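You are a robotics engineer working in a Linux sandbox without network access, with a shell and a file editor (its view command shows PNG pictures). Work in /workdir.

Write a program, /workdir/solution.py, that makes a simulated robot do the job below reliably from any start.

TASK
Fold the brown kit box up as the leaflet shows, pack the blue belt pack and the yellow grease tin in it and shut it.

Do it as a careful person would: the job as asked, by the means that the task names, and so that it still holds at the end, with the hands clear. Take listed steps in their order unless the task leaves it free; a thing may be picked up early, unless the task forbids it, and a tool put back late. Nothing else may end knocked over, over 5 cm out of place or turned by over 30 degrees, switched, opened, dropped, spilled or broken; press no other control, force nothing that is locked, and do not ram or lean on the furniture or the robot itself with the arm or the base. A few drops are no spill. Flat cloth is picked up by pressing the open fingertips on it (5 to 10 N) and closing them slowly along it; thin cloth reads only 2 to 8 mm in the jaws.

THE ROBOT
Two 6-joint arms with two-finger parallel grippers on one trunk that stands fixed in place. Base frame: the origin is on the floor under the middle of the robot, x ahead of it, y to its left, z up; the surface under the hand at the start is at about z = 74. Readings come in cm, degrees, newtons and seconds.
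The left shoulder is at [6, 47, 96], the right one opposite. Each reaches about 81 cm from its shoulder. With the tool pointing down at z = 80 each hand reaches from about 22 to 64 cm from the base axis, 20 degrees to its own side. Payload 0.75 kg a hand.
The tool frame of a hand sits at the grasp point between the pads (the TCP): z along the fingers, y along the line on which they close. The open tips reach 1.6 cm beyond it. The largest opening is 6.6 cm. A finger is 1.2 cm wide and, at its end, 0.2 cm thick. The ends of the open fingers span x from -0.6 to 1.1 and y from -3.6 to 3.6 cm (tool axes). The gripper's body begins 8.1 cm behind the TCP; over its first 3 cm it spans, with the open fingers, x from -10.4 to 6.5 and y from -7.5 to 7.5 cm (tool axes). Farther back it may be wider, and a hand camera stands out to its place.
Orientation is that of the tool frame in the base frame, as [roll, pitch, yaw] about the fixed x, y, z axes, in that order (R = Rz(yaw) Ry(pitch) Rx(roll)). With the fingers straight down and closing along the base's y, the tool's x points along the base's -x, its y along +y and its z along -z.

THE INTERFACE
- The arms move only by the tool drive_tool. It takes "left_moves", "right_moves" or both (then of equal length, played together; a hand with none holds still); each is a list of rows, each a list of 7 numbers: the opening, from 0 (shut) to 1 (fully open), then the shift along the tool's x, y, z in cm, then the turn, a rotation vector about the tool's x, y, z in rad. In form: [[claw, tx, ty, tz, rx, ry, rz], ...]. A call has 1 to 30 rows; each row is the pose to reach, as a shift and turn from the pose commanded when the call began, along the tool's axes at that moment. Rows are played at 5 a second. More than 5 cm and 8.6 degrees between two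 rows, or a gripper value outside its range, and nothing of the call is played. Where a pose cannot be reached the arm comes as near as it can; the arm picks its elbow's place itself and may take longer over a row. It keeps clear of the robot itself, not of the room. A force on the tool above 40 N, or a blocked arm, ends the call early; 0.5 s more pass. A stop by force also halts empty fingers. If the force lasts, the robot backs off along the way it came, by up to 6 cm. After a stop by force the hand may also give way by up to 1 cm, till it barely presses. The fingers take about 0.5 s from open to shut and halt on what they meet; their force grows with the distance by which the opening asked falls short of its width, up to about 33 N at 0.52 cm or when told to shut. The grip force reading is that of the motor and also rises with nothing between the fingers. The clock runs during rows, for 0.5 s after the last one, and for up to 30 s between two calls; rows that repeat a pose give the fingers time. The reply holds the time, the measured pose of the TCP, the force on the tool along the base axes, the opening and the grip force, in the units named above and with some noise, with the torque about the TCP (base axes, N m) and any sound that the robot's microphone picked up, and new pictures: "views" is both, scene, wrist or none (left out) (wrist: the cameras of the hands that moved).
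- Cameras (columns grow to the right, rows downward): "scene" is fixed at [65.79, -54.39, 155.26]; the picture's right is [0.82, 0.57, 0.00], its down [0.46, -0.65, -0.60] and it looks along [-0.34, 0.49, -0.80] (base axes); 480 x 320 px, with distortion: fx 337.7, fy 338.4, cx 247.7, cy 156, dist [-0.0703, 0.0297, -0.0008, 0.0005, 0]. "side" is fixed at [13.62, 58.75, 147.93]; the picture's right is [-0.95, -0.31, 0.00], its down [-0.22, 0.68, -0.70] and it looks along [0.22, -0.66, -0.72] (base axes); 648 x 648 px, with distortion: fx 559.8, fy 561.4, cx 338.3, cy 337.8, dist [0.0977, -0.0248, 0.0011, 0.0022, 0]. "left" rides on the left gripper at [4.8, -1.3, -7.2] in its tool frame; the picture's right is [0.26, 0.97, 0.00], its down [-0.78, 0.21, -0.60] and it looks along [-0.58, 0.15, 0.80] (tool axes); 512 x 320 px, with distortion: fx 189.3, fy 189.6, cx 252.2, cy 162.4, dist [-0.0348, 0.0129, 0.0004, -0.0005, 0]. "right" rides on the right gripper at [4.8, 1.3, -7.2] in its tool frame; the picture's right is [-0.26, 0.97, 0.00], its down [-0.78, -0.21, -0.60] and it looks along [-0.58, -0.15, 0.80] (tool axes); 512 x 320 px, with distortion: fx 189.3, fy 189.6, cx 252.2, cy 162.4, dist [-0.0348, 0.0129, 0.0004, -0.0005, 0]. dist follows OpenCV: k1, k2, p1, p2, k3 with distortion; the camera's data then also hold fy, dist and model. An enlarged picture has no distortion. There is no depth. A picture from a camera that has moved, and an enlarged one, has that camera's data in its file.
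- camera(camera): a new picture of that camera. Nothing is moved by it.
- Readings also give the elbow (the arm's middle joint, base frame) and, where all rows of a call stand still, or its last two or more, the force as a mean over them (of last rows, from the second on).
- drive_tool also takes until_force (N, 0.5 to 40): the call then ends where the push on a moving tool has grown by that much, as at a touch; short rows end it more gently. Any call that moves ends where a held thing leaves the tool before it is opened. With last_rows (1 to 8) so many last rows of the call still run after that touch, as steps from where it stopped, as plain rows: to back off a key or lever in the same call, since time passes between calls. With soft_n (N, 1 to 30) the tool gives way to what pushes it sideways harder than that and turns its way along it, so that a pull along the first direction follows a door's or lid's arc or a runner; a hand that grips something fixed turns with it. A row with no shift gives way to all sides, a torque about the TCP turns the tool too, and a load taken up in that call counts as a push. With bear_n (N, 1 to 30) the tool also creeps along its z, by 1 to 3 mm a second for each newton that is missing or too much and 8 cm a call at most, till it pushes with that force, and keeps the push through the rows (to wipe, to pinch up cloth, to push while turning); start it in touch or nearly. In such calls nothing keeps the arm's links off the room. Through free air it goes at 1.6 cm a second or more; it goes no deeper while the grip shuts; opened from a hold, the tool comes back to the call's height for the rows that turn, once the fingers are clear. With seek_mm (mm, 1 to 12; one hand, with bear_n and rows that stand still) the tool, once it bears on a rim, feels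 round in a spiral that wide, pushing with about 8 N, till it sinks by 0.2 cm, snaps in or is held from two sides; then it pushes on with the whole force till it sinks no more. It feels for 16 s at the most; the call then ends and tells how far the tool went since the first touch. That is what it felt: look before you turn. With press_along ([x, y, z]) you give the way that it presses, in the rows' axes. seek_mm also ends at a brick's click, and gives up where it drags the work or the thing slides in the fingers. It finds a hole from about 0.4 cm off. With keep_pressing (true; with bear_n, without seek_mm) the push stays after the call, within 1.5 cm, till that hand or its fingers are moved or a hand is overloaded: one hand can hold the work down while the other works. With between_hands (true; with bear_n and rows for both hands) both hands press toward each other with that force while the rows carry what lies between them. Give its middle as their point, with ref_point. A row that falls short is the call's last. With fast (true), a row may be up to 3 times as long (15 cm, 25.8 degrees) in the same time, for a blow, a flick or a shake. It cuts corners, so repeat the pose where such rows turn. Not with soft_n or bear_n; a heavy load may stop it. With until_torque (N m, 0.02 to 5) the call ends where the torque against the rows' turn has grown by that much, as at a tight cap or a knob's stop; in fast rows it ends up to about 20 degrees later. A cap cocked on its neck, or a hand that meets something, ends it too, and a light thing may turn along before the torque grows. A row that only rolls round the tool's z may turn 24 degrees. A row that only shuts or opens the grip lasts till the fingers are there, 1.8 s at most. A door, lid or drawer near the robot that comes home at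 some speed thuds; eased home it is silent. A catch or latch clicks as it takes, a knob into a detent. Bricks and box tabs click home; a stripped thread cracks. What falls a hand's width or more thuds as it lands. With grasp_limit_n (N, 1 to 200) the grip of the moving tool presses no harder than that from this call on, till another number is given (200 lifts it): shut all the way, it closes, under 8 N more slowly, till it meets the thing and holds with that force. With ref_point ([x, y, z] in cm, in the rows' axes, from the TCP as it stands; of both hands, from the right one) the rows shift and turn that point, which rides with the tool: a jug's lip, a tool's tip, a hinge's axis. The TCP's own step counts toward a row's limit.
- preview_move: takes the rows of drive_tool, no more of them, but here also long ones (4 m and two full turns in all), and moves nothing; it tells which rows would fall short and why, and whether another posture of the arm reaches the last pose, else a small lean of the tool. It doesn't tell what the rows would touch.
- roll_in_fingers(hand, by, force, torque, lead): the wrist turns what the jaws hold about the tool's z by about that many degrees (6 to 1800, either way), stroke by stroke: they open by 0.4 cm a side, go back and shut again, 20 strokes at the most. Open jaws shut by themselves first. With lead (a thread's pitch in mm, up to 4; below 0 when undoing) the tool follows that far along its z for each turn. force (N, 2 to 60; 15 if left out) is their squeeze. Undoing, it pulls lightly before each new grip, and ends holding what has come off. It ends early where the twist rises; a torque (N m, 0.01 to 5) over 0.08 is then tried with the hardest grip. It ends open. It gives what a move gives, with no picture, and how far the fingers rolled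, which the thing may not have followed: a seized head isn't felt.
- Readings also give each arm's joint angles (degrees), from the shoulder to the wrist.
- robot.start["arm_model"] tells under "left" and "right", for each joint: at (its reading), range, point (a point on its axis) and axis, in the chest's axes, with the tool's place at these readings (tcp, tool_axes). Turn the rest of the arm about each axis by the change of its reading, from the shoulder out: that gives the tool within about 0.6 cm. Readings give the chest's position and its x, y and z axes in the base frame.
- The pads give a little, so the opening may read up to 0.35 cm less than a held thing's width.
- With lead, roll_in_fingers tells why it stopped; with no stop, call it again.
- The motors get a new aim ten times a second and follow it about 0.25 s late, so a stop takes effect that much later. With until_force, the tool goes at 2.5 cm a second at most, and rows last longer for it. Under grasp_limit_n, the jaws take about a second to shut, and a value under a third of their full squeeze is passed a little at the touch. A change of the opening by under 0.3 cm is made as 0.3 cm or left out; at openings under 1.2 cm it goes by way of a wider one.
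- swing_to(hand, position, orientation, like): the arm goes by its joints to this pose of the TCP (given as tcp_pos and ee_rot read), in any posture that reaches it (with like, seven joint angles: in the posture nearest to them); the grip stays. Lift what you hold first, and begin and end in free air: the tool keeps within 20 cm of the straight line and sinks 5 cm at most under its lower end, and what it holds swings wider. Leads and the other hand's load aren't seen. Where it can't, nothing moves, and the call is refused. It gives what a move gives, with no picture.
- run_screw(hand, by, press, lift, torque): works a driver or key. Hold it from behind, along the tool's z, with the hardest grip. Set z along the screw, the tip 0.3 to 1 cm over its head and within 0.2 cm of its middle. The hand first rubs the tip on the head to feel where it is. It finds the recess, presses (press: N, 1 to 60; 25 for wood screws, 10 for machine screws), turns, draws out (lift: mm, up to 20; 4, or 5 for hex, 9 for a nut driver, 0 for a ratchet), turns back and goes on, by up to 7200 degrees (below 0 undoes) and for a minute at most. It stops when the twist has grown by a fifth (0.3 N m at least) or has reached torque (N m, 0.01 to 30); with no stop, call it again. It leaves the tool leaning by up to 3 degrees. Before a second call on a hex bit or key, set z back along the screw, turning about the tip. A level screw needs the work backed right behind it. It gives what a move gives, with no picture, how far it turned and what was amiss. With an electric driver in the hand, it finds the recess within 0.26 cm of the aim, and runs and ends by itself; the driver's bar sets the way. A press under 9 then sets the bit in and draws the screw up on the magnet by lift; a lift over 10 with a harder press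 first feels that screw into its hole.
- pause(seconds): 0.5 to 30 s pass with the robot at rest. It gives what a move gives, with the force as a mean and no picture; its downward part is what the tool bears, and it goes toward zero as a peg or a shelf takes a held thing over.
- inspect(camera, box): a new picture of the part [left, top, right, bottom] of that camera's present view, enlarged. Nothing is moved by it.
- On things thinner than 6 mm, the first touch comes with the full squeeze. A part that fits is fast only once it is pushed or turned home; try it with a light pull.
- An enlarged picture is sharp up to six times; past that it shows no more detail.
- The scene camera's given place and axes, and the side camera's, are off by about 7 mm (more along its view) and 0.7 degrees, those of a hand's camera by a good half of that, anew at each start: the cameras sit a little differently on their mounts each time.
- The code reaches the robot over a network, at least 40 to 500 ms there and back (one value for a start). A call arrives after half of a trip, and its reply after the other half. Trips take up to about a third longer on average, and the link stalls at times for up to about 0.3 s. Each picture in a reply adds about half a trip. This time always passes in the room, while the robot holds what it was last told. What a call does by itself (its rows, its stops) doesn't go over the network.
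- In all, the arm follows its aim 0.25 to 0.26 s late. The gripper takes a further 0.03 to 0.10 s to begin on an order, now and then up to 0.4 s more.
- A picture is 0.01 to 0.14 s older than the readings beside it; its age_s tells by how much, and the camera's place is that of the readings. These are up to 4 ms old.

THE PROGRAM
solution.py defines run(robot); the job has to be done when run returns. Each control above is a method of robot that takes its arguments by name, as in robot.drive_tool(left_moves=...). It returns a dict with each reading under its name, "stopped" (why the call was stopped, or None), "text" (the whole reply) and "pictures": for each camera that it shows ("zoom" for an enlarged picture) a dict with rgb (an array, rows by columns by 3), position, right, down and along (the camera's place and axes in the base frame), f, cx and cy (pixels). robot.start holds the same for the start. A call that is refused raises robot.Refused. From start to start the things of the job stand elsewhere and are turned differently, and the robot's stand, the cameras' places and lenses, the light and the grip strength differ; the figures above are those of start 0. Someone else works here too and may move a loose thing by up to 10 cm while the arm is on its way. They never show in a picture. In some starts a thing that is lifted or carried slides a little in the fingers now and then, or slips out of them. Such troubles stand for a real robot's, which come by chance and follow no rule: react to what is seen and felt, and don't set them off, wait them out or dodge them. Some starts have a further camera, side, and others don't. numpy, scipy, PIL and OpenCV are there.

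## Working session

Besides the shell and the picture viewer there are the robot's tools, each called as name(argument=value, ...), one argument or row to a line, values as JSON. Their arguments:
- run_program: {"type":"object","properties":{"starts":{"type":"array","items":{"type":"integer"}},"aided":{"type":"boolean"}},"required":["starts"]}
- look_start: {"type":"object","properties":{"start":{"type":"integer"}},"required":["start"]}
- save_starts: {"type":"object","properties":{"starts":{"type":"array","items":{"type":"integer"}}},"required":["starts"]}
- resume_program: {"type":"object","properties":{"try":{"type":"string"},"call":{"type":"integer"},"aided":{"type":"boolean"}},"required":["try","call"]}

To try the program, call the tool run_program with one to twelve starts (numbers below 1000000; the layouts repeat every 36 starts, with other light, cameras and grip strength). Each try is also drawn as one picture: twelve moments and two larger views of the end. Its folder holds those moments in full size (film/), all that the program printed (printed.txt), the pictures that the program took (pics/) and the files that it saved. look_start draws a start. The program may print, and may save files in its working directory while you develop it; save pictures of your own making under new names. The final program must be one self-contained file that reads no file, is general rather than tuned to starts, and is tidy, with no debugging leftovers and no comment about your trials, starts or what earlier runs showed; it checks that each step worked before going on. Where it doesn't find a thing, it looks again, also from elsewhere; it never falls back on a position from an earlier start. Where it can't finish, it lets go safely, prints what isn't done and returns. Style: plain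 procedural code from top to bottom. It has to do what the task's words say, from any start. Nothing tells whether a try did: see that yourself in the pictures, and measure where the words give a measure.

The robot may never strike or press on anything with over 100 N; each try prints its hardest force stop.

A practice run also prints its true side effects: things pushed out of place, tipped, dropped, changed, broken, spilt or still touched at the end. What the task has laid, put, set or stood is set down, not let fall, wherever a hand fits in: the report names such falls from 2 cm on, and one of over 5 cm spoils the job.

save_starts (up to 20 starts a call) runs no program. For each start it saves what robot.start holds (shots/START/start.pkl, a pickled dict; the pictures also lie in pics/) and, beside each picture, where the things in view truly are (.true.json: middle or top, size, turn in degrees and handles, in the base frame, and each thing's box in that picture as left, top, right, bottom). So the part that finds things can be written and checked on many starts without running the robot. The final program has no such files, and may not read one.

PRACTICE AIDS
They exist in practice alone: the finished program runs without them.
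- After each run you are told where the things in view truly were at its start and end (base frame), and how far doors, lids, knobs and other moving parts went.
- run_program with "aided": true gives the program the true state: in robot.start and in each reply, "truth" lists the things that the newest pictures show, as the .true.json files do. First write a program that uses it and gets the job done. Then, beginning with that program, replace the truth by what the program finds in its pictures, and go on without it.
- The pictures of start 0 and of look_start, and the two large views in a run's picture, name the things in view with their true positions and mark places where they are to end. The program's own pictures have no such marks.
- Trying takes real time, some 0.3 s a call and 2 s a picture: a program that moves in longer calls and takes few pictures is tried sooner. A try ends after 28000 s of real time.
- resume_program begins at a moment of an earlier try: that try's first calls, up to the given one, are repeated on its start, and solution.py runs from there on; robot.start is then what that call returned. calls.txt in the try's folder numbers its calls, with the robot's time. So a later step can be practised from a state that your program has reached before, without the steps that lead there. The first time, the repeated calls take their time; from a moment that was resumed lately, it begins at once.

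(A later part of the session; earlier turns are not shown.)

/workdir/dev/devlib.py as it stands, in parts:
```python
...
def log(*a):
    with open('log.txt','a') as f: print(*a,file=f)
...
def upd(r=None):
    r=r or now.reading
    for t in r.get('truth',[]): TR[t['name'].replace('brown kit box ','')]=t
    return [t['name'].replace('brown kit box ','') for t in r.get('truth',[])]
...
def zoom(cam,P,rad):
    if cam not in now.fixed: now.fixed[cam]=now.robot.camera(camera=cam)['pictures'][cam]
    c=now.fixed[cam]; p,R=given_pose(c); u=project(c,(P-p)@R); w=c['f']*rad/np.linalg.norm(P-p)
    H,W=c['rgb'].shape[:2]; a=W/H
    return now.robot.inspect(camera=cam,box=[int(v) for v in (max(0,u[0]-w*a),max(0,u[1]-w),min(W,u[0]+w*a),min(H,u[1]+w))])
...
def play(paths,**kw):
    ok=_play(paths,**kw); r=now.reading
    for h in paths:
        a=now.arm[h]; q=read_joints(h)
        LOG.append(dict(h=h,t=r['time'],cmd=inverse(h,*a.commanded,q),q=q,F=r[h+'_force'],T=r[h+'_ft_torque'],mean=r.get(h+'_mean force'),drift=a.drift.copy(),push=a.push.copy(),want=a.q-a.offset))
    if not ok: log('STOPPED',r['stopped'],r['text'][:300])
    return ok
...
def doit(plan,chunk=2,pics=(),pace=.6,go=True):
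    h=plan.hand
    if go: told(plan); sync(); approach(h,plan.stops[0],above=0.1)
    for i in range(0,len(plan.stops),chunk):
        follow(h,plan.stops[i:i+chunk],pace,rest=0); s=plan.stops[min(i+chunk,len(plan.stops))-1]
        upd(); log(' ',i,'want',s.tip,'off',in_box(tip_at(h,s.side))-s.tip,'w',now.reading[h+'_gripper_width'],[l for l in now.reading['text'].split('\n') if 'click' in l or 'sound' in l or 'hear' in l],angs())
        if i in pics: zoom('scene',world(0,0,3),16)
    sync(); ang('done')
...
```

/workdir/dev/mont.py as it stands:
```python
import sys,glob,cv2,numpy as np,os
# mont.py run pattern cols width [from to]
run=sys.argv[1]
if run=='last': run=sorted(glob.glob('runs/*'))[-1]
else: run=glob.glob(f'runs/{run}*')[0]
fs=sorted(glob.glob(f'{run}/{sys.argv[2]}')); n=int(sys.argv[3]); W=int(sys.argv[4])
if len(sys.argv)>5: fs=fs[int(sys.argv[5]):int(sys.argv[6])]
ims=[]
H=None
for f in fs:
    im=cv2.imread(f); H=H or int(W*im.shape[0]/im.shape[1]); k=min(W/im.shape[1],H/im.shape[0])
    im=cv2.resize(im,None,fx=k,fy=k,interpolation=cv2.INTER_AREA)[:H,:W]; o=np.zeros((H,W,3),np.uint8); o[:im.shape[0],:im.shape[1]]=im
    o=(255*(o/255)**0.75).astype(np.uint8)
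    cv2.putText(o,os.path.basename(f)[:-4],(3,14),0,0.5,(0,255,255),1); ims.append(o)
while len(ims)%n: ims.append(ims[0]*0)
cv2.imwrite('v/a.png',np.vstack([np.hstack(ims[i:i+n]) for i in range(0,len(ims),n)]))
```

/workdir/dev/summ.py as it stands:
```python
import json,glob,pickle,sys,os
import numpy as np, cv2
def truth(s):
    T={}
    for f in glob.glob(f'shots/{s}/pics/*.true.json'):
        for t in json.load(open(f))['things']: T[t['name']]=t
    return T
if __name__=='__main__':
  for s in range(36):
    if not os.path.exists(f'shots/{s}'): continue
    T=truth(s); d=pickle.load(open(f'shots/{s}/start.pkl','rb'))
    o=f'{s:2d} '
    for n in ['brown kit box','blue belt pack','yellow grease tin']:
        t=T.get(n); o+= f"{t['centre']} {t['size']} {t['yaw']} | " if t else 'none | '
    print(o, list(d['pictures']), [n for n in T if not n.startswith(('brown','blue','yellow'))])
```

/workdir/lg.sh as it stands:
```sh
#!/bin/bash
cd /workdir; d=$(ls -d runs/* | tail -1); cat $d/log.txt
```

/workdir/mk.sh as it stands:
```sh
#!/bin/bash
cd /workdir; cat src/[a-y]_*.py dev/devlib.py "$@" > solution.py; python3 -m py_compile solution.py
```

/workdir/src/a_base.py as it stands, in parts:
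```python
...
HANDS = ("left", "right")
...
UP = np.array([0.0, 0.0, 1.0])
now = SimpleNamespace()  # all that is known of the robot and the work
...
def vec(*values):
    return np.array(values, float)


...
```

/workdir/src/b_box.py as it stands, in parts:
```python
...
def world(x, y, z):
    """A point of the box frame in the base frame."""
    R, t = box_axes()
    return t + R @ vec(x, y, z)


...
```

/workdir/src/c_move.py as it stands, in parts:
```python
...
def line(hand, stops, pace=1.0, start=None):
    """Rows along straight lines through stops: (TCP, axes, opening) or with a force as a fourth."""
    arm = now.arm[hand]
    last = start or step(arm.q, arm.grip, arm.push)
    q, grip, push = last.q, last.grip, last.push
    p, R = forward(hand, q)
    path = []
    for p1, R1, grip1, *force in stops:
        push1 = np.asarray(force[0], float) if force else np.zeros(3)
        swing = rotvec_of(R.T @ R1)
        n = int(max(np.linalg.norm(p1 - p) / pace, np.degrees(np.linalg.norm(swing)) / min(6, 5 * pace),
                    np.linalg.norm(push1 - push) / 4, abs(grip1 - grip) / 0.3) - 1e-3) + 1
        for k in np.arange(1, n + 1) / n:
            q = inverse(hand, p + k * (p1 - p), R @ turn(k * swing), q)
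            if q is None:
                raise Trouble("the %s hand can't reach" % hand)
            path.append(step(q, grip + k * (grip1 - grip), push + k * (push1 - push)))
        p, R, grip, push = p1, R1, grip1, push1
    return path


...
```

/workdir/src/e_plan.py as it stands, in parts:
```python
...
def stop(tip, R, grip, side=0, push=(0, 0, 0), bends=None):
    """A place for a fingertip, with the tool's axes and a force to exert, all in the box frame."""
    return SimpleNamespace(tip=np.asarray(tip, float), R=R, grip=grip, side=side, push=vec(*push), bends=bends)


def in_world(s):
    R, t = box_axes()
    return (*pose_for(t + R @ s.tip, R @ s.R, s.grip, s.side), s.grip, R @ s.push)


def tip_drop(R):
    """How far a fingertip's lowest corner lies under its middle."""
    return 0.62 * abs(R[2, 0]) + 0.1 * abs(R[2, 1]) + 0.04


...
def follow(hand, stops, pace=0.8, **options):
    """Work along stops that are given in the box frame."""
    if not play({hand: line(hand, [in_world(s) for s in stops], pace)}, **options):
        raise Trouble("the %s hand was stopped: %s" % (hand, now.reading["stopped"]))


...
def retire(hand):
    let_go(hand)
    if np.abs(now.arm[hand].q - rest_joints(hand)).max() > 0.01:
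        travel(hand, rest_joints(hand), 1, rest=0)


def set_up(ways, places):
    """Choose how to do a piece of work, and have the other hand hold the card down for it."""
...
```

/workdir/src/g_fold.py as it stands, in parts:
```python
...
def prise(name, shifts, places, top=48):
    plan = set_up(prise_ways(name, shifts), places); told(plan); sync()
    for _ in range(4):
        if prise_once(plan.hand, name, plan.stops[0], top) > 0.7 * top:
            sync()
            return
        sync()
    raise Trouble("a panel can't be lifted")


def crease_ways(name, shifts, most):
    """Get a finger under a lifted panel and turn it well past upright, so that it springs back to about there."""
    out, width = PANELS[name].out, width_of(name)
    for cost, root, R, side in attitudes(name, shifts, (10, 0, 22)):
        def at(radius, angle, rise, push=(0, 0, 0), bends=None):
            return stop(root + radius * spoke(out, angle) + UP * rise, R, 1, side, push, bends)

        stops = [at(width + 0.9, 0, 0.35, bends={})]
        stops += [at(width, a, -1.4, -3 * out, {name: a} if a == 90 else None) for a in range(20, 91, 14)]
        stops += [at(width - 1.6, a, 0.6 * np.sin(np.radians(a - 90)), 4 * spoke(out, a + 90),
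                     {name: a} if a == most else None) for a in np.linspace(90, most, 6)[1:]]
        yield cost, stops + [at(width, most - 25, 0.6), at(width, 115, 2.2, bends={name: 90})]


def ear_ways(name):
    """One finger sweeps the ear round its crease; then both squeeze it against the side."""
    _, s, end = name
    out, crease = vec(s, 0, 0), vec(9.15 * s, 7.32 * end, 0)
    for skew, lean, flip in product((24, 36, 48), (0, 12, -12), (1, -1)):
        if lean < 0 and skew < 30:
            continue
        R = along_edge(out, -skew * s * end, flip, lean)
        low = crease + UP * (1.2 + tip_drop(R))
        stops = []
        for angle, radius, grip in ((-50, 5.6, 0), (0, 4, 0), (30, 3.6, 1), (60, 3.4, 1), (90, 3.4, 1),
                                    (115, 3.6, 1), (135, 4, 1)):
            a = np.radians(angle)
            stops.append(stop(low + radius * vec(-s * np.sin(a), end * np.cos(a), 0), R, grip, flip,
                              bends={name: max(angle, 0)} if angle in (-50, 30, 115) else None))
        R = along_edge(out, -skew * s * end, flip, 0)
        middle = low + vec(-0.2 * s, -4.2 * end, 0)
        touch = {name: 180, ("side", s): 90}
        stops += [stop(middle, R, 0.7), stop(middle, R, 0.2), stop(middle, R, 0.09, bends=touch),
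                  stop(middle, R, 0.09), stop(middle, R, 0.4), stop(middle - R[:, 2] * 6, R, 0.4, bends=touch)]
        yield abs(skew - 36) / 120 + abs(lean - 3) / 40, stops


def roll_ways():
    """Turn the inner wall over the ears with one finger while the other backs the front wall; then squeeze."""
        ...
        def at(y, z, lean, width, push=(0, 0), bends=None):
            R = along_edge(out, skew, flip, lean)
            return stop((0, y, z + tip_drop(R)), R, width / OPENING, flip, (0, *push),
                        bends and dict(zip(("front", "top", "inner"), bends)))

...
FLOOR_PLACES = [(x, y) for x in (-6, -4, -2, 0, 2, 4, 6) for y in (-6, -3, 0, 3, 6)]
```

```bash
cd /workdir; ./lg.sh | cut -c1-190
```

```text
[39.1   0.1   0.09]
plan left cost 1.47 gap 6.7 first [15.3   3.    0.41] z [-0.1  -0.59 -0.8 ] x [-0.07  0.81 -0.58] hold [-6.    0.    0.38] [ 0.34  0.06 -0.94]
   prise 0 [5.26 0.04 0.02] -0.09 
   prise 16 [5.01 0.36 1.29] -0.18 RS=14
   prise 36 [4.34 0.76 2.52] -0.33 RS=28
   prise 48 [3.67 0.76 3.52] -0.26 RS=41
plan left cost 1.54 gap 4.4 first [15.4   0.    0.77] z [-0.14 -0.59 -0.8 ] x [ 0.1  -0.81  0.58] hold [-6.   -6.    0.41] [ 0.09  0.1  -0.99]
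150 0 | RS=135 RF=-1 RB=-1 | RS=136 RF=-2 RB=-2 | RS=72 RF=-1 RB=-1 | RS=72 RF=-1 RB=-1
150 0 | RS=137 RF=-4 RB=-4 | RS=137 RF=-5 RB=-5 | RS=77 | RS=77
150 5 | RS=137 RF=-4 RB=-4 | RS=139 RF=-9 RB=-8 | RS=82 RF=-1 RB=-1 | RS=82 RF=-1 RB=-1
150 15 | RS=136 RF=-3 RB=-3 | RS=139 RF=-10 RB=-9 | RS=83 | RS=83
150 30 | RS=137 RF=-4 RB=-4 | RS=140 RF=-10 RB=-10 | RS=83 RF=-1 RB=-1 | RS=83 RF=-1 RB=-1
150 30 | RS=137 RF=-4 RB=-4 | RS=140 RF=-11 RB=-11 | RS=83 RF=-1 RB=-1 | RS=83 RF=-1 RB=-1
plan right cost 0.9 gap 4.7 first [-15.3   -3.     0.05] z [ 0.12 -0.   -0.99] x [ 0. -1.  0.] hold [6.   0.   0.46] [ 0.06 -0.34 -0.94]
   prise 0 [-5.31  0.06  0.  ] -0.04 RS=83 RF=-1 RB=-1
   prise 16 [-4.65  0.16  1.52] -0.46 RS=83 RF=-1 RB=-1
   prise 36 [-1.9  -0.89  3.29] -1.55 RS=83 RF=-1 RB=-1
   prise 0 [-5.35  0.03 -0.  ] -0.0 RS=83 RF=-1 RB=-1
   prise 16 [-5.26  0.09  1.21] 0.04 LS=13 RS=83 RF=-1 RB=-1
   prise 36 [-1.73 -1.04  3.25] -1.67 LS=3 RS=83 RF=-1 RB=-1
   prise 0 [-5.34  0.05  0.02] -0.01 LS=3 RS=83 RF=-1 RB=-1
   prise 16 [-5.14  0.11  1.3 ] -0.04 LS=17 RS=83 RF=-1 RB=-1
   prise 36 [-4.34  0.14  3.  ] -0.08 LS=38 RS=83 RF=-1 RB=-1
   prise 48 [-3.56  0.16  3.87] -0.09 LS=50 RS=83 RF=-1 RB=-1
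plan right cost 1.22 gap 5.5 first [-15.4    0.     0.52] z [ 0.    0.21 -0.98] x [-0.    0.98  0.21] hold [4.   6.   0.65] [-0.16 -0.68 -0.72]
165 0 | LS=144 RS=83 LF=-20 RF=-1 LB=-20 RB=-1 | LS=147 RS=83 LF=-28 RF=-1 LB=-28 RB=-1 | LS=78 RS=83 LF=-10 RF=-1 LB=-10 RB=-1 | LS=78 RS=83 LF=-10 RF=-1 LB=-10 RB=-1
165 10 | LS=148 RS=83 LF=-29 RF=-1 LB=-29 RB=-1 | LS=154 RS=83 LF=-57 RF=-1 LB=-57 RB=-1 | LS=92 RS=83 LF=-30 RF=-1 LB=-30 RB=-1 | LS=92 RS=83 LF=-30 RF=-1 LB=-30 RB=-1
180 0 | LS=161 RS=83 LF=-76 RF=-1 LB=-76 RB=-1 | LS=161 RS=83 LF=-77 RF=-1 LB=-77 RB=-1 | LS=94 RS=83 LF=-38 RF=-1 LB=-38 RB=-1 | LS=94 RS=83 LF=-38 RF=-1 LB=-38 RB=-1
180 10 | LS=161 RS=83 LF=-76 RF=-1 LB=-76 RB=-1 | LS=161 RS=83 LF=-78 RF=-1 LB=-78 RB=-1 | LS=96 RS=83 LF=-44 RF=-1 LB=-44 RB=-1 | LS=96 RS=83 LF=-44 RF=-1 LB=-44 RB=-1
180 30 | LS=161 RS=83 LF=-78 RF=-1 LB=-78 | LS=161 RS=83 LF=-78 LB=-78 | LS=96 RS=83 LF=-45 LB=-45 | LS=96 RS=83 LF=-45 LB=-45
```

```bash
cd /workdir; python3 - <<'E'
s=open('src/g_fold.py').read()
s=s.replace("""        yield cost, stops + [at(width, most - 25, 0.6)""","""        stops[-1].wait = 6
        yield cost, stops + [at(width, most - 25, 0.6)""")
s=s.replace("low = crease + UP * (1.2 + tip_drop(R))","low = crease + UP * (0.9 + tip_drop(R))")
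s=s.replace("yield abs(skew - 36) / 120 + abs(lean - 3) / 40, stops","yield abs(skew - 36) / 120 + abs(lean - 12) / 30, stops")
s=s.replace("for angle, radius, grip in ((-50, 5.6, 0), (0, 4, 0), (30, 3.6, 1), (60, 3.4, 1)","for angle, radius, grip in ((-50, 5.6, 0), (0, 4.4, 0), (30, 4, 1), (60, 3.5, 1)")
s=s.replace("for _ in range(4):\n        if prise_once","for _ in range(6):\n        if prise_once")
open('src/g_fold.py','w').write(s)
s=open('src/e_plan.py').read()
s=s.replace("push=vec(*push), bends=bends)","push=vec(*push), bends=bends,\n                           wait=0)")
s=s.replace('''    if not play({hand: line(hand, [in_world(s) for s in stops], pace)}, **options):
''','''    path = []
    for s in stops:
        path += line(hand, [in_world(s)], pace, path[-1] if path else None)
        path += path[-1:] * int(5 * s.wait)
    if not play({hand: path}, **options):
''')
open('src/e_plan.py','w').write(s)
s=open('dev/devlib.py').read()
s=s.replace("follow(h,plan.stops[i:i+chunk],pace,rest=0)","follow(h,plan.stops[i:i+chunk],pace,rest=0); upd()")
open('dev/devlib.py','w').write(s)
E
cat > dev/e15.py <<'E'
def exp():
    for s in (1,-1):
        n=('side',s)
        prise(n,(0,-3,3),[(x,y,abs(y)/6) for x,y in FLOOR_PLACES if abs(y)<4],top=48)
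        doit(set_up(crease_ways(n,(0,-3,3,-5,5),160),[(x,y,0) for x,y in FLOOR_PLACES]),chunk=11)
    log('MARK',now.reading['time'])
    for e in (-1,1):
      for s in (1,-1):
        doit(set_up(ear_ways(('ear',s,e)),[(x,y,0) for x,y in FLOOR_PLACES]),chunk=2 if e<0 else 4)
    for k in HANDS: retire(k)
    log('MARK',now.reading['time'])
    prise('inner',(0,-2,2),[(x,y,abs(x)/6) for x,y in FLOOR_PLACES if abs(x)<3],top=72)
    log('MARK',now.reading['time'])
    doit(set_up(roll_ways(),[(x,y,abs(x)/6) for x,y in FLOOR_PLACES if y>0]),chunk=1,pics=(5,9,12))
    for k in HANDS: retire(k)
    zoom('scene',world(0,0,3),16)
E
./mk.sh dev/e15.py
```

```text
(no output)
```

run_program(
  starts=[25],
  aided=true,
)

```text
start 25: the program crashed; ended at 188 s after 72 calls; force stops 0; side effects: kit box is still touched; picture: runs/026_start25/film.png
truly, at the start (base frame, cm): brown kit box middle [39.1, 0.1, 74.1], turned 5.0 degrees; blue belt pack middle [40.2, -23.3, 75.0], turned -13.0 degrees; brown kit box inside top [39.1, 0.2, 74.3], turned 5.0 degrees; yellow grease tin middle [42.7, -32.7, 75.0], turned 32.0 degrees; brown kit box back wall middle [38.2, 10.3, 74.1], turned to -0.0 degrees (shut 90.0, open 0.0); brown kit box left side middle [27.4, -1.0, 74.1], turned to 0.0 degrees (shut 90.0, open 0.0); brown kit box left back ear middle [26.4, 9.2, 74.1], turned to 0.0 degrees (shut 90.0, open 0.0); brown kit box front wall middle [40.1, -10.2, 74.1], turned to -0.0 degrees (shut 90.0, open 0.0); brown kit box lid middle [37.3, 20.1, 74.1], turned to 0.0 degrees (shut 90.0, open 0.0); brown kit box right side middle [50.9, 1.2, 74.1], turned to 0.0 degrees (shut 90.0, open 0.0); brown kit box right back ear middle [49.9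, 11.4, 74.1], turned to 0.0 degrees (shut 90.0, open 0.0); brown kit box left front ear middle [28.3, -11.2, 74.1], turned to -0.0 degrees (shut 90.0, open 0.0); brown kit box left lid wing middle [26.5, 19.4, 74.1], turned to 0.0 degrees (shut 90.0, open 0.0); brown kit box wall top middle [40.4, -13.2, 74.1], turned to -0.0 degrees (shut 90.0, open 0.0); brown kit box inner wall middle [40.6, -16.1, 74.1], turned to -0.0 degrees (shut 90.0, open 0.0); brown kit box right lid wing middle [47.9, 21.4, 74.1], turned to 0.0 degrees (shut 90.0, open 0.0)
truly, at the end (base frame, cm): brown kit box middle [38.4, 0.5, 74.1], turned 12.0 degrees; blue belt pack middle [40.2, -23.3, 75.0], turned -13.0 degrees; brown kit box inside top [38.3, 0.6, 74.3], turned 12.0 degrees; yellow grease tin middle [42.7, -32.7, 75.0], turned 32.0 degrees; brown kit box left front ear middle [33.1, -8.1, 77.4], turned to 92.4 degrees (shut 90.0, open 0.0); brown kit box right back ear middle [44.5, 12.1, 76.9], turned to 19.4 degrees (shut 90.0, open 0.0); brown kit box left side middle [28.8, -1.7, 76.7], turned to 75.9 degrees (shut 90.0, open 0.0); brown kit box right side middle [47.6, 2.5, 76.8], turned to 83.0 degrees (shut 90.0, open 0.0); brown kit box front wall middle [40.6, -9.6, 74.2], turned to 0.2 degrees (shut 90.0, open 0.0); brown kit box wall top middle [41.2, -12.5, 74.2], turned to 1.1 degrees (shut 90.0, open 0.0); brown kit box right front ear middle [46.3, -5.2, 77.1], turned to 90.6 degrees (shut 90.0, open 0.0); brown kit box back wall middle [36.1, 10.5, 74.1], turned to 0.0 degrees (shut 90.0, open 0.0); brown kit box inner wall middle [41.9, -15.4, 74.3], turned to 0.4 degrees (shut 90.0, open 0.0); brown kit box left back ear middle [26.0, 8.2, 76.6], turned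 to -12.0 degrees (shut 90.0, open 0.0); brown kit box right lid wing middle [44.4, 22.7, 74.2], turned to 0.0 degrees (shut 90.0, open 0.0); brown kit box lid middle [34.0, 20.1, 74.2], turned to -0.0 degrees (shut 90.0, open 0.0)
truly, parts that move: brown kit box back wall turns from 90 (shut) to 0 (open) degrees: -0 at the start, -0 to 0.4 on the way, 0 at the end; brown kit box left side turns from 90 (shut) to 0 (open) degrees: 0 at the start, 0 to 146.3 on the way, 75.9 at the end; brown kit box left back ear turns from 90 (shut) to 0 (open) degrees: 0 at the start, -27.6 to 0.1 on the way, -12 at the end; brown kit box front wall turns from 90 (shut) to 0 (open) degrees: -0 at the start, -0 to 0.3 on the way, 0.2 at the end; brown kit box lid turns from 90 (shut) to 0 (open) degrees: 0 at the start, -0.4 to 0 on the way, -0 at the end; brown kit box right side turns from 90 (shut) to 0 (open) degrees: 0 at the start, 0 to 140.3 on the way, 83 at the end; brown kit box right back ear turns from 90 (shut) to 0 (open) degrees: 0 at the start, -11.5 to 34.3 on the way, 19.4 at the end; brown kit box left front ear turns from 90 (shut) to 0 (open) degrees: -0 at the start, -27.7 to 172 on the way, 92.4 at the end
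Traceback (most recent call last):
  File "solution.py", line 881, in run
    try: exp()
         ~~~^^
  File "solution.py", line 898, in exp
    doit(set_up(ear_ways(('ear',s,e)),[(x,y,0) for x,y in FLOOR_PLACES]),chunk=2 if e<0 else 4)
         ~~~~~~^^^^^^^^^^^^^^^^^^^^^^^^^^^^^^^^^^^^^^^^^^^^^^^^^^^^^^^^^
  File "solution.py", line 657, in set_up
    raise Trouble("there is no room for both hands")
<run_path>.Trouble: there is no room for both hands
```

```bash
cd /workdir; ./lg.sh | cut -c1-170 | sed 's/\[\] //'; python3 dev/mont.py last 'pics/*zoom.png' 2 560
```

```text
[39.1   0.1   0.09]
plan left cost 1.47 gap 6.7 first [15.3   3.    0.41] z [-0.1  -0.59 -0.8 ] x [-0.07  0.81 -0.58] hold [-6.    0.    0.38] [ 0.34  0.06 -0.94]
   prise 0 [5.26 0.04 0.02] -0.09 
   prise 16 [5.01 0.36 1.29] -0.18 RS=14
   prise 36 [4.34 0.76 2.52] -0.33 RS=28
   prise 48 [3.68 0.76 3.51] -0.26 RS=41
plan left cost 0.9 gap 4.8 first [15.4   5.    0.77] z [-0.14 -0.59 -0.8 ] x [-0.1   0.81 -0.58] hold [-6.    0.    0.38] [ 0.34  0.06 -0.94]
  0 want [6.04 5.   3.01] off [ 0.43 -0.03  0.41] w 6.59 RS=135 RF=-1 RB=-1
  11 want [6.89 5.   7.47] off [-0.1  -0.01 -0.08] w 6.59 RS=82 RF=-1 RB=-1
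  T done [38.7, 0.5, 74.1] 8.0 0 RS=82 RF=-1 RB=-1
plan right cost 0.93 gap 4.6 first [-15.3   -3.     0.05] z [ 0.12 -0.   -0.99] x [ 0. -1.  0.] hold [6.   0.   0.46] [ 0.07 -0.33 -0.94]
   prise 0 [-5.32  0.01  0.01] -0.03 RS=82 RF=-1 RB=-1
   prise 16 [-5.19  0.07  1.26] -0.01 LS=14 RS=82 RF=-1 RB=-1
   prise 36 [-1.55 -1.1   3.26] -1.74 LS=5 RS=82 RF=-1 RB=-1
   prise 0 [-5.33  0.03  0.01] -0.02 LS=5 RS=82 RF=-1 RB=-1
   prise 16 [-5.05  0.1   1.44] -0.1 LS=21 RS=82 RF=-1 RB=-1
   prise 36 [-3.96  0.11  3.22] -0.25 LS=44 RS=82 RF=-1 RB=-1
   prise 48 [-3.05  0.1   4.  ] -0.32 LS=57 RS=82 RF=-1 RB=-1
plan right cost 0.86 gap 4.5 first [-15.4   -5.     0.41] z [ 0.17 -0.   -0.98] x [-0. -1.  0.] hold [4.   6.   0.42] [-0.1  -0.52 -0.85]
  0 want [-6.04 -5.    2.65] off [-0.04  0.29  0.26] w 6.59 LS=136 RS=82 LF=-2 RF=-1 LB=-2 RB=-1
  11 want [-6.89 -5.    7.11] off [ 0.04  0.1  -0.  ] w 6.59 LS=85 RS=82 LF=-12 RF=-1 LB=-12 RB=-1
  T done [39.0, 0.3, 74.1] 9.0 0 LS=85 RS=82 LF=-12 RF=-1 LB=-12 RB=-1
MARK 112.8
plan right cost 0.84 gap 9.6 first [ 13.44 -10.92   1.3 ] z [ 0.    0.59 -0.81] x [0.   0.81 0.59] hold [4.   6.   0.42] [-0.1  -0.52 -0.85]
  0 want [  9.15 -11.72   1.3 ] off [ 0.16 -0.23  0.04] w 0.0 LS=85 RS=92 LF=-12 RF=14 LB=-12 RB=-1
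  2 want [ 6.12 -9.07  1.3 ] off [ 0.37 -0.46 -0.12] w 6.59 LS=85 RS=85 LF=-12 RF=61 LB=-12 RB=-1
  4 want [ 5.89 -5.8   1.3 ] off [ 0.19 -0.19  0.06] w 6.59 LS=85 RS=80 LF=-12 RF=116 LB=-12 RB=-1
  6 want [ 8.95 -3.12  1.3 ] off [ 0.12 -0.11  0.03] w 4.58 LS=85 RS=77 LF=-12 RF=148 LB=-12 RB=-1
  8 want [ 8.95 -3.12  1.3 ] off [0.15 0.02 0.08] w 0.83 LS=85 RS=90 LF=-12 RF=172 LB=-12 RB=-1
  10 want [ 8.95 -3.12  1.3 ] off [0.11 0.09 0.09] w 2.62 LS=85 RS=80 LF=-12 RF=159 LB=-12 RB=-1
  12 want [ 8.95 -6.65  6.16] off [-0.01  0.08 -0.09] w 2.62 LS=85 RS=82 LF=-12 RF=92 LB=-12 RB=-1
  T done [39.0, 0.3, 74.1] 9.0 0 LS=85 RS=82 LF=-12 RF=92 LB=-12 RB=-1
plan right cost 0.38 gap 13.1 first [-13.44 -10.92   1.3 ] z [ 0.    0.59 -0.81] x [-0.    0.81  0.59] hold [4.   6.   0.42] [-0.1  -0.52 -0.85]
  0 want [ -9.15 -11.72   1.3 ] off [-0.18  0.1  -0.07] w 0.0 LS=90 RS=82 LF=13 RF=91 LB=-12 RB=-1
  2 want [-6.12 -9.07  1.3 ] off [ 0.04 -0.22 -0.07] w 6.59 LS=90 RS=82 LF=67 RF=91 LB=-12 RB=-1 WT=1
  4 want [-5.89 -5.8   1.3 ] off [ 0.12 -0.15  0.04] w 6.59 LS=82 RS=82 LF=123 RF=91 LB=-12 RB=-1 WT=1
  6 want [-8.95 -3.12  1.3 ] off [ 0.3  -0.25 -0.04] w 4.67 LS=79 RS=82 LF=150 RF=91 LB=-12 RB=-1 WT=1
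  8 want [-8.95 -3.12  1.3 ] off [ 0.29 -0.1  -0.07] w 0.86 LS=87 RS=82 LF=172 RF=91 LB=-12 RB=-1 WT=1
  10 want [-8.95 -3.12  1.3 ] off [ 0.2  -0.02  0.01] w 2.66 LS=82 RS=82 LF=163 RF=91 LB=-12 RB=-1 WT=1
  12 want [-8.95 -6.65  6.16] off [-0.13 -0.   -0.02] w 2.66 LS=76 RS=82 LF=94 RF=91 LB=-12 RB=-1 WT=1
  T done [39.1, 0.3, 74.1] 9.0 0 LS=76 RS=82 LF=94 RF=91 LB=-12 RB=-1 WT=1
plan left cost 0.51 gap 5.8 first [13.44 10.92  1.32] z [-0.17 -0.59 -0.79] x [-0.12  0.81 -0.57] hold [-4.   -3.    0.41] [ 0.09  0.1  -0.99]
  0 want [6.12 9.07 1.32] off [1.85 1.23 0.48] w 6.53 LS=76 RS=89 LF=92 RF=91 LB=-12 RB=34 WT=1
  4 want [8.95 3.12 1.32] off [4.51 3.38 0.42] w 4.54 LS=76 RS=92 LF=92 RF=91 LB=-12 RB=22 WT=1
  8 want [8.95 3.12 1.32] off [3.17 1.97 0.71] w 2.5 LS=76 RS=92 LF=92 RF=91 LB=-12 RB=26 WT=1
  12 want [8.95 6.65 6.17] off [ 0.36  0.21 -0.06] w 2.62 LS=76 RS=83 LF=92 RF=91 LB=-12 RB=19 WT=1
  T done [38.4, 0.5, 74.1] 12.0 0 LS=76 RS=83 LF=92 RF=91 LB=-12 RB=19 WT=1Traceback (most recent call last):
  File "/workdir/dev/mont.py", line 16, in <module>
    cv2.imwrite('v/a.png',np.vstack([np.hstack(ims[i:i+n]) for i in range(0,len(ims),n)]))
                          ~~~~~~~~~^^^^^^^^^^^^^^^^^^^^^^^^^^^^^^^^^^^^^^^^^^^^^^^^^^^^^^
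    return _nx.concatenate(arrs, 0, dtype=dtype, casting=casting)
           ~~~~~~~~~~~~~~~^^^^^^^^^^^^^^^^^^^^^^^^^^^^^^^^^^^^^^^
ValueError: need at least one array to concatenate
```

```bash
cd /workdir; cat dev/ortho.py; python3 dev/summ.py; ls v
```

```text
import sys,pickle; sys.path.insert(0,'dev')
from lib0 import *
from summ import truth
def ortho(c,z,x0=0,x1=95,y0=-60,y1=60,k=3):
    X,Y=np.meshgrid(np.arange(x1,x0,-1/k),np.arange(y1,y0,-1/k),indexing='ij')
    P=np.stack([X,Y,np.full_like(X,z)],-1).reshape(-1,3)
    d=(P-c['position']); ok=(d@c['along'])/np.linalg.norm(d,axis=1)>0.45
    u=project(c,P); u[~ok]=-10; u=u.reshape(*X.shape,2).astype(np.float32)
    return cv2.remap(c['rgb'],u[...,0],u[...,1],cv2.INTER_LINEAR)
if __name__=='__main__':
    ims=[]
    for s in range(36):
        d=pickle.load(open(f'shots/{s}/start.pkl','rb'))
        a=ortho(d['pictures']['scene'],74.2,k=2.6); b=ortho(d['pictures']['side'],74.2,k=2.6)
        m=(cv2.blur(a.sum(2).astype(np.float32),(5,5))>cv2.blur(b.sum(2).astype(np.float32),(5,5)))[...,None]
        im=np.where(m,a,b)[...,::-1].copy()
        for x in (20,40,60): cv2.line(im,(0,int((95-x)*2.6)),(999,int((95-x)*2.6)),(0,255,0),1)
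        cv2.line(im,(156,0),(156,999),(0,255,0),1)
        cv2.putText(im,str(s),(5,20),0,0.7,(0,0,255),2); ims.append(im)
        T=truth(s)
        for n in ('leaflet','calculator'):
            if n in T: print(s,T[n])
    cv2.imwrite('v/a.png',np.vstack([np.hstack(ims[i:i+6]) for i in range(0,36,6)]))
 0 [44.4, 8.2, 74.1] [18.3, 15.3, 0.3] 176.0 | [38.4, -34.8, 75.0] [10.0, 4.8, 2.0] -54.0 | [24.2, -13.8, 75.0] [4.7, 4.7, 2.0] -62.0 |  ['scene', 'right', 'left', 'side'] []
 1 [39.8, 12.0, 74.1] [18.3, 15.3, 0.3] 7.0 | [23.9, -25.6, 75.0] [10.0, 4.8, 2.0] 13.0 | [43.2, -13.0, 75.0] [4.7, 4.7, 2.0] -49.0 |  ['scene', 'right', 'left', 'side'] []
 2 [26.0, 0.8, 74.1] [18.3, 15.3, 0.3] 20.0 | [38.1, -39.3, 75.0] [10.0, 4.8, 2.0] -76.0 | [33.4, -27.2, 75.0] [4.7, 4.7, 2.0] 11.0 |  ['scene', 'right', 'left', 'side'] ['calculator']
 3 [39.1, 1.7, 74.1] [18.3, 15.3, 0.3] 22.0 | [39.9, -28.1, 75.0] [10.0, 4.8, 2.0] -62.0 | [59.2, -22.9, 75.0] [4.7, 4.7, 2.0] 170.0 |  ['scene', 'right', 'left', 'side'] []
 4 [36.3, 4.1, 74.1] [18.3, 15.3, 0.3] -33.0 | [29.4, -39.8, 75.0] [10.0, 4.8, 2.0] -84.0 | [50.6, -37.5, 75.0] [4.7, 4.7, 2.0] -98.0 |  ['scene', 'right', 'left', 'side'] []
 5 [32.2, -1.6, 74.1] [18.3, 15.3, 0.3] -26.0 | [29.7, -28.6, 75.0] [10.0, 4.8, 2.0] 138.0 | [43.1, -32.1, 75.0] [4.7, 4.7, 2.0] 33.0 |  ['scene', 'right', 'left', 'side'] []
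 6 [39.1, 18.6, 74.1] [18.3, 15.3, 0.3] 6.0 | [31.9, -28.1, 75.0] [10.0, 4.8, 2.0] 122.0 | [45.1, -15.0, 75.0] [4.7, 4.7, 2.0] 48.0 |  ['scene', 'right', 'left', 'side'] []
 7 [35.5, 13.8, 74.1] [18.3, 15.3, 0.3] -154.0 | [31.6, -36.7, 75.0] [10.0, 4.8, 2.0] -64.0 | [40.2, -25.7, 75.0] [4.7, 4.7, 2.0] -74.0 |  ['scene', 'right', 'left', 'side'] []
 8 [42.3, 4.6, 74.1] [18.3, 15.3, 0.3] 9.0 | [31.3, -27.8, 75.0] [10.0, 4.8, 2.0] -57.0 | [44.2, -32.5, 75.0] [4.7, 4.7, 2.0] -87.0 |  ['scene', 'right', 'left', 'side'] []
 9 [35.9, 12.3, 74.1] [18.3, 15.3, 0.3] 47.0 | [51.9, -17.9, 75.0] [10.0, 4.8, 2.0] 48.0 | [59.2, -9.0, 75.0] [4.7, 4.7, 2.0] 153.0 |  ['scene', 'right', 'left', 'side'] []
10 [38.6, 17.4, 74.1] [18.3, 15.3, 0.3] -6.0 | [40.3, -25.4, 75.0] [10.0, 4.8, 2.0] -156.0 | [37.3, -9.1, 75.0] [4.7, 4.7, 2.0] 170.0 |  ['scene', 'right', 'left', 'side'] []
11 [28.1, 11.2, 74.1] [18.3, 15.3, 0.3] 14.0 | [51.6, -0.9, 75.0] [10.0, 4.8, 2.0] -88.0 | [54.1, 21.7, 75.0] [4.7, 4.7, 2.0] -114.0 |  ['scene', 'right', 'left', 'side'] ['leaflet']
12 [33.9, 6.6, 74.1] [18.3, 15.3, 0.3] -30.0 | [44.7, -22.5, 75.0] [10.0, 4.8, 2.0] -167.0 | [23.1, -31.5, 75.0] [4.7, 4.7, 2.0] 97.0 |  ['scene', 'right', 'left', 'side'] []
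13 [34.2, 7.4, 74.1] [18.3, 15.3, 0.3] 34.0 | [26.3, -26.6, 75.0] [10.0, 4.8, 2.0] -145.0 | [45.3, -15.8, 75.0] [4.7, 4.7, 2.0] -74.0 |  ['scene', 'right', 'left', 'side'] []
14 [37.6, 9.8, 74.1] [18.3, 15.3, 0.3] -19.0 | [41.8, -18.4, 75.0] [10.0, 4.8, 2.0] 74.0 | [26.6, -21.6, 75.0] [4.7, 4.7, 2.0] 164.0 |  ['scene', 'right', 'left', 'side'] []
15 [43.2, 4.9, 74.1] [18.3, 15.3, 0.3] -3.0 | [52.7, -20.1, 75.0] [10.0, 4.8, 2.0] -176.0 | [50.7, -30.9, 75.0] [4.7, 4.7, 2.0] -117.0 |  ['scene', 'right', 'left', 'side'] []
16 [44.9, 4.2, 74.1] [18.3, 15.3, 0.3] -4.0 | [34.8, -30.3, 75.0] [10.0, 4.8, 2.0] -5.0 | [51.9, -39.9, 75.0] [4.7, 4.7, 2.0] -64.0 |  ['scene', 'right', 'left', 'side'] []
17 [32.6, 4.0, 74.1] [18.3, 15.3, 0.3] 17.0 | [42.5, -27.1, 75.0] [10.0, 4.8, 2.0] 36.0 | [25.8, -24.6, 75.0] [4.7, 4.7, 2.0] 34.0 |  ['scene', 'right', 'left', 'side'] ['calculator']
18 [33.6, 12.9, 74.1] [18.3, 15.3, 0.3] 31.0 | [56.6, -14.5, 75.0] [10.0, 4.8, 2.0] 172.0 | [58.0, 6.9, 75.0] [4.7, 4.7, 2.0] -154.0 |  ['scene', 'right', 'left', 'side'] ['leaflet']
19 [37.8, 4.9, 74.1] [18.3, 15.3, 0.3] -9.0 | [33.6, -28.1, 75.0] [10.0, 4.8, 2.0] 93.0 | [45.0, -22.9, 75.0] [4.7, 4.7, 2.0] -48.0 |  ['scene', 'right', 'left', 'side'] ['leaflet']
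20 [40.8, 4.3, 74.1] [18.3, 15.3, 0.3] -29.0 | [38.6, -22.1, 75.0] [10.0, 4.8, 2.0] -156.0 | [50.8, -35.7, 75.0] [4.7, 4.7, 2.0] 73.0 |  ['scene', 'right', 'left', 'side'] []
21 [44.0, -1.0, 74.1] [18.3, 15.3, 0.3] 17.0 | [26.8, -40.3, 75.0] [10.0, 4.8, 2.0] 162.0 | [37.9, -25.3, 75.0] [4.7, 4.7, 2.0] 99.0 |  ['scene', 'right', 'left', 'side'] []
22 [32.1, 0.4, 74.1] [18.3, 15.3, 0.3] -10.0 | [28.0, -29.4, 75.0] [10.0, 4.8, 2.0] 70.0 | [52.3, -18.4, 75.0] [4.7, 4.7, 2.0] 13.0 |  ['scene', 'right', 'left', 'side'] []
23 [36.5, 3.2, 74.1] [18.3, 15.3, 0.3] 11.0 | [40.3, -35.9, 75.0] [10.0, 4.8, 2.0] 58.0 | [55.9, -21.4, 75.0] [4.7, 4.7, 2.0] -32.0 |  ['scene', 'right', 'left', 'side'] []
24 [36.1, 1.1, 74.1] [18.3, 15.3, 0.3] -33.0 | [42.5, -27.4, 75.0] [10.0, 4.8, 2.0] -16.0 | [26.3, -27.2, 75.0] [4.7, 4.7, 2.0] -48.0 |  ['scene', 'right', 'left', 'side'] []
25 [39.1, 0.1, 74.1] [18.3, 15.3, 0.3] 5.0 | [40.2, -23.3, 75.0] [10.0, 4.8, 2.0] -13.0 | [42.7, -32.7, 75.0] [4.7, 4.7, 2.0] 32.0 |  ['scene', 'right', 'left', 'side'] []
26 [43.1, 9.0, 74.1] [18.3, 15.3, 0.3] -33.0 | [61.0, -28.3, 75.0] [10.0, 4.8, 2.0] -174.0 | [58.7, -8.8, 75.0] [4.7, 4.7, 2.0] 162.0 |  ['scene', 'right', 'left', 'side'] []
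27 [31.3, 17.6, 74.1] [18.3, 15.3, 0.3] 56.0 | [54.1, -18.8, 75.0] [10.0, 4.8, 2.0] -51.0 | [50.7, -5.8, 75.0] [4.7, 4.7, 2.0] -143.0 |  ['scene', 'right', 'left', 'side'] []
28 [39.4, 16.9, 74.1] [18.3, 15.3, 0.3] -175.0 | [39.7, -25.0, 75.0] [10.0, 4.8, 2.0] 94.0 | [47.9, -22.4, 75.0] [4.7, 4.7, 2.0] -57.0 |  ['scene', 'right', 'left', 'side'] []
29 [35.3, 11.1, 74.1] [18.3, 15.3, 0.3] 45.0 | [34.9, -20.7, 75.0] [10.0, 4.8, 2.0] -135.0 | [29.0, -33.2, 75.0] [4.7, 4.7, 2.0] 97.0 |  ['scene', 'right', 'left', 'side'] []
30 [43.8, 2.5, 74.1] [18.3, 15.3, 0.3] -1.0 | [48.7, -26.1, 75.0] [10.0, 4.8, 2.0] -175.0 | [23.3, -26.2, 75.0] [4.7, 4.7, 2.0] 32.0 |  ['scene', 'right', 'left', 'side'] []
31 [40.7, -1.3, 74.1] [18.3, 15.3, 0.3] -21.0 | [45.2, -30.8, 75.0] [10.0, 4.8, 2.0] 81.0 | [55.7, -16.7, 75.0] [4.7, 4.7, 2.0] 0.0 |  ['scene', 'right', 'left', 'side'] []
32 [34.8, 1.3, 74.1] [18.3, 15.3, 0.3] 15.0 | [35.4, -36.8, 75.0] [10.0, 4.8, 2.0] 112.0 | [40.2, -22.2, 75.0] [4.7, 4.7, 2.0] 121.0 |  ['scene', 'right', 'left', 'side'] []
33 [44.4, 13.8, 74.1] [18.3, 15.3, 0.3] 6.0 | [49.1, -22.9, 75.0] [10.0, 4.8, 2.0] 117.0 | [61.5, -8.6, 75.0] [4.7, 4.7, 2.0] -140.0 |  ['scene', 'right', 'left', 'side'] []
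34 [45.9, 2.6, 74.1] [18.3, 15.3, 0.3] 0.0 | [34.1, -30.1, 75.0] [10.0, 4.8, 2.0] -52.0 | [47.3, -26.0, 75.0] [4.7, 4.7, 2.0] 177.0 |  ['scene', 'right', 'left', 'side'] []
35 [40.9, 0.8, 74.1] [18.3, 15.3, 0.3] 10.0 | [34.5, -34.8, 75.0] [10.0, 4.8, 2.0] -49.0 | [22.1, -21.3, 75.0] [4.7, 4.7, 2.0] 154.0 |  ['scene', 'right', 'left', 'side'] []
a.png
b.png
c.png
cal.pkl
```

```bash
cd /workdir; python3 dev/ortho.py | grep -a "^[0-9]* {" | cut -c1-400
```

```text
2 {'name': 'calculator', 'centre': [70.1, -36.5, 75.0], 'size': [10.0, 14.5, 2.0], 'yaw': -81.0, 'tilt': 0, 'foot_top_z': [74.0, 76.0], 'box': [72, 176, 110, 201]}
11 {'name': 'leaflet', 'centre': [57.1, 42.6, 87.3], 'size': [42.0, 19.3, 26.5], 'yaw': -44.0, 'tilt': 0, 'foot_top_z': [74.0, 100.5], 'box': [185, 63, 507, 313]}
17 {'name': 'calculator', 'centre': [70.1, -36.5, 75.0], 'size': [10.0, 14.5, 2.0], 'yaw': -81.0, 'tilt': 0, 'foot_top_z': [74.0, 76.0], 'box': [-11, 176, 39, 204]}
18 {'name': 'leaflet', 'centre': [54.0, 32.9, 87.3], 'size': [42.0, 19.3, 26.5], 'yaw': -45.0, 'tilt': 0, 'foot_top_z': [74.0, 100.5], 'box': [171, 87, 447, 326]}
19 {'name': 'leaflet', 'centre': [65.6, 1.4, 87.3], 'size': [42.0, 19.3, 26.5], 'yaw': -99.0, 'tilt': 0, 'foot_top_z': [74.0, 100.5], 'box': [41, 102, 290, 327]}
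```

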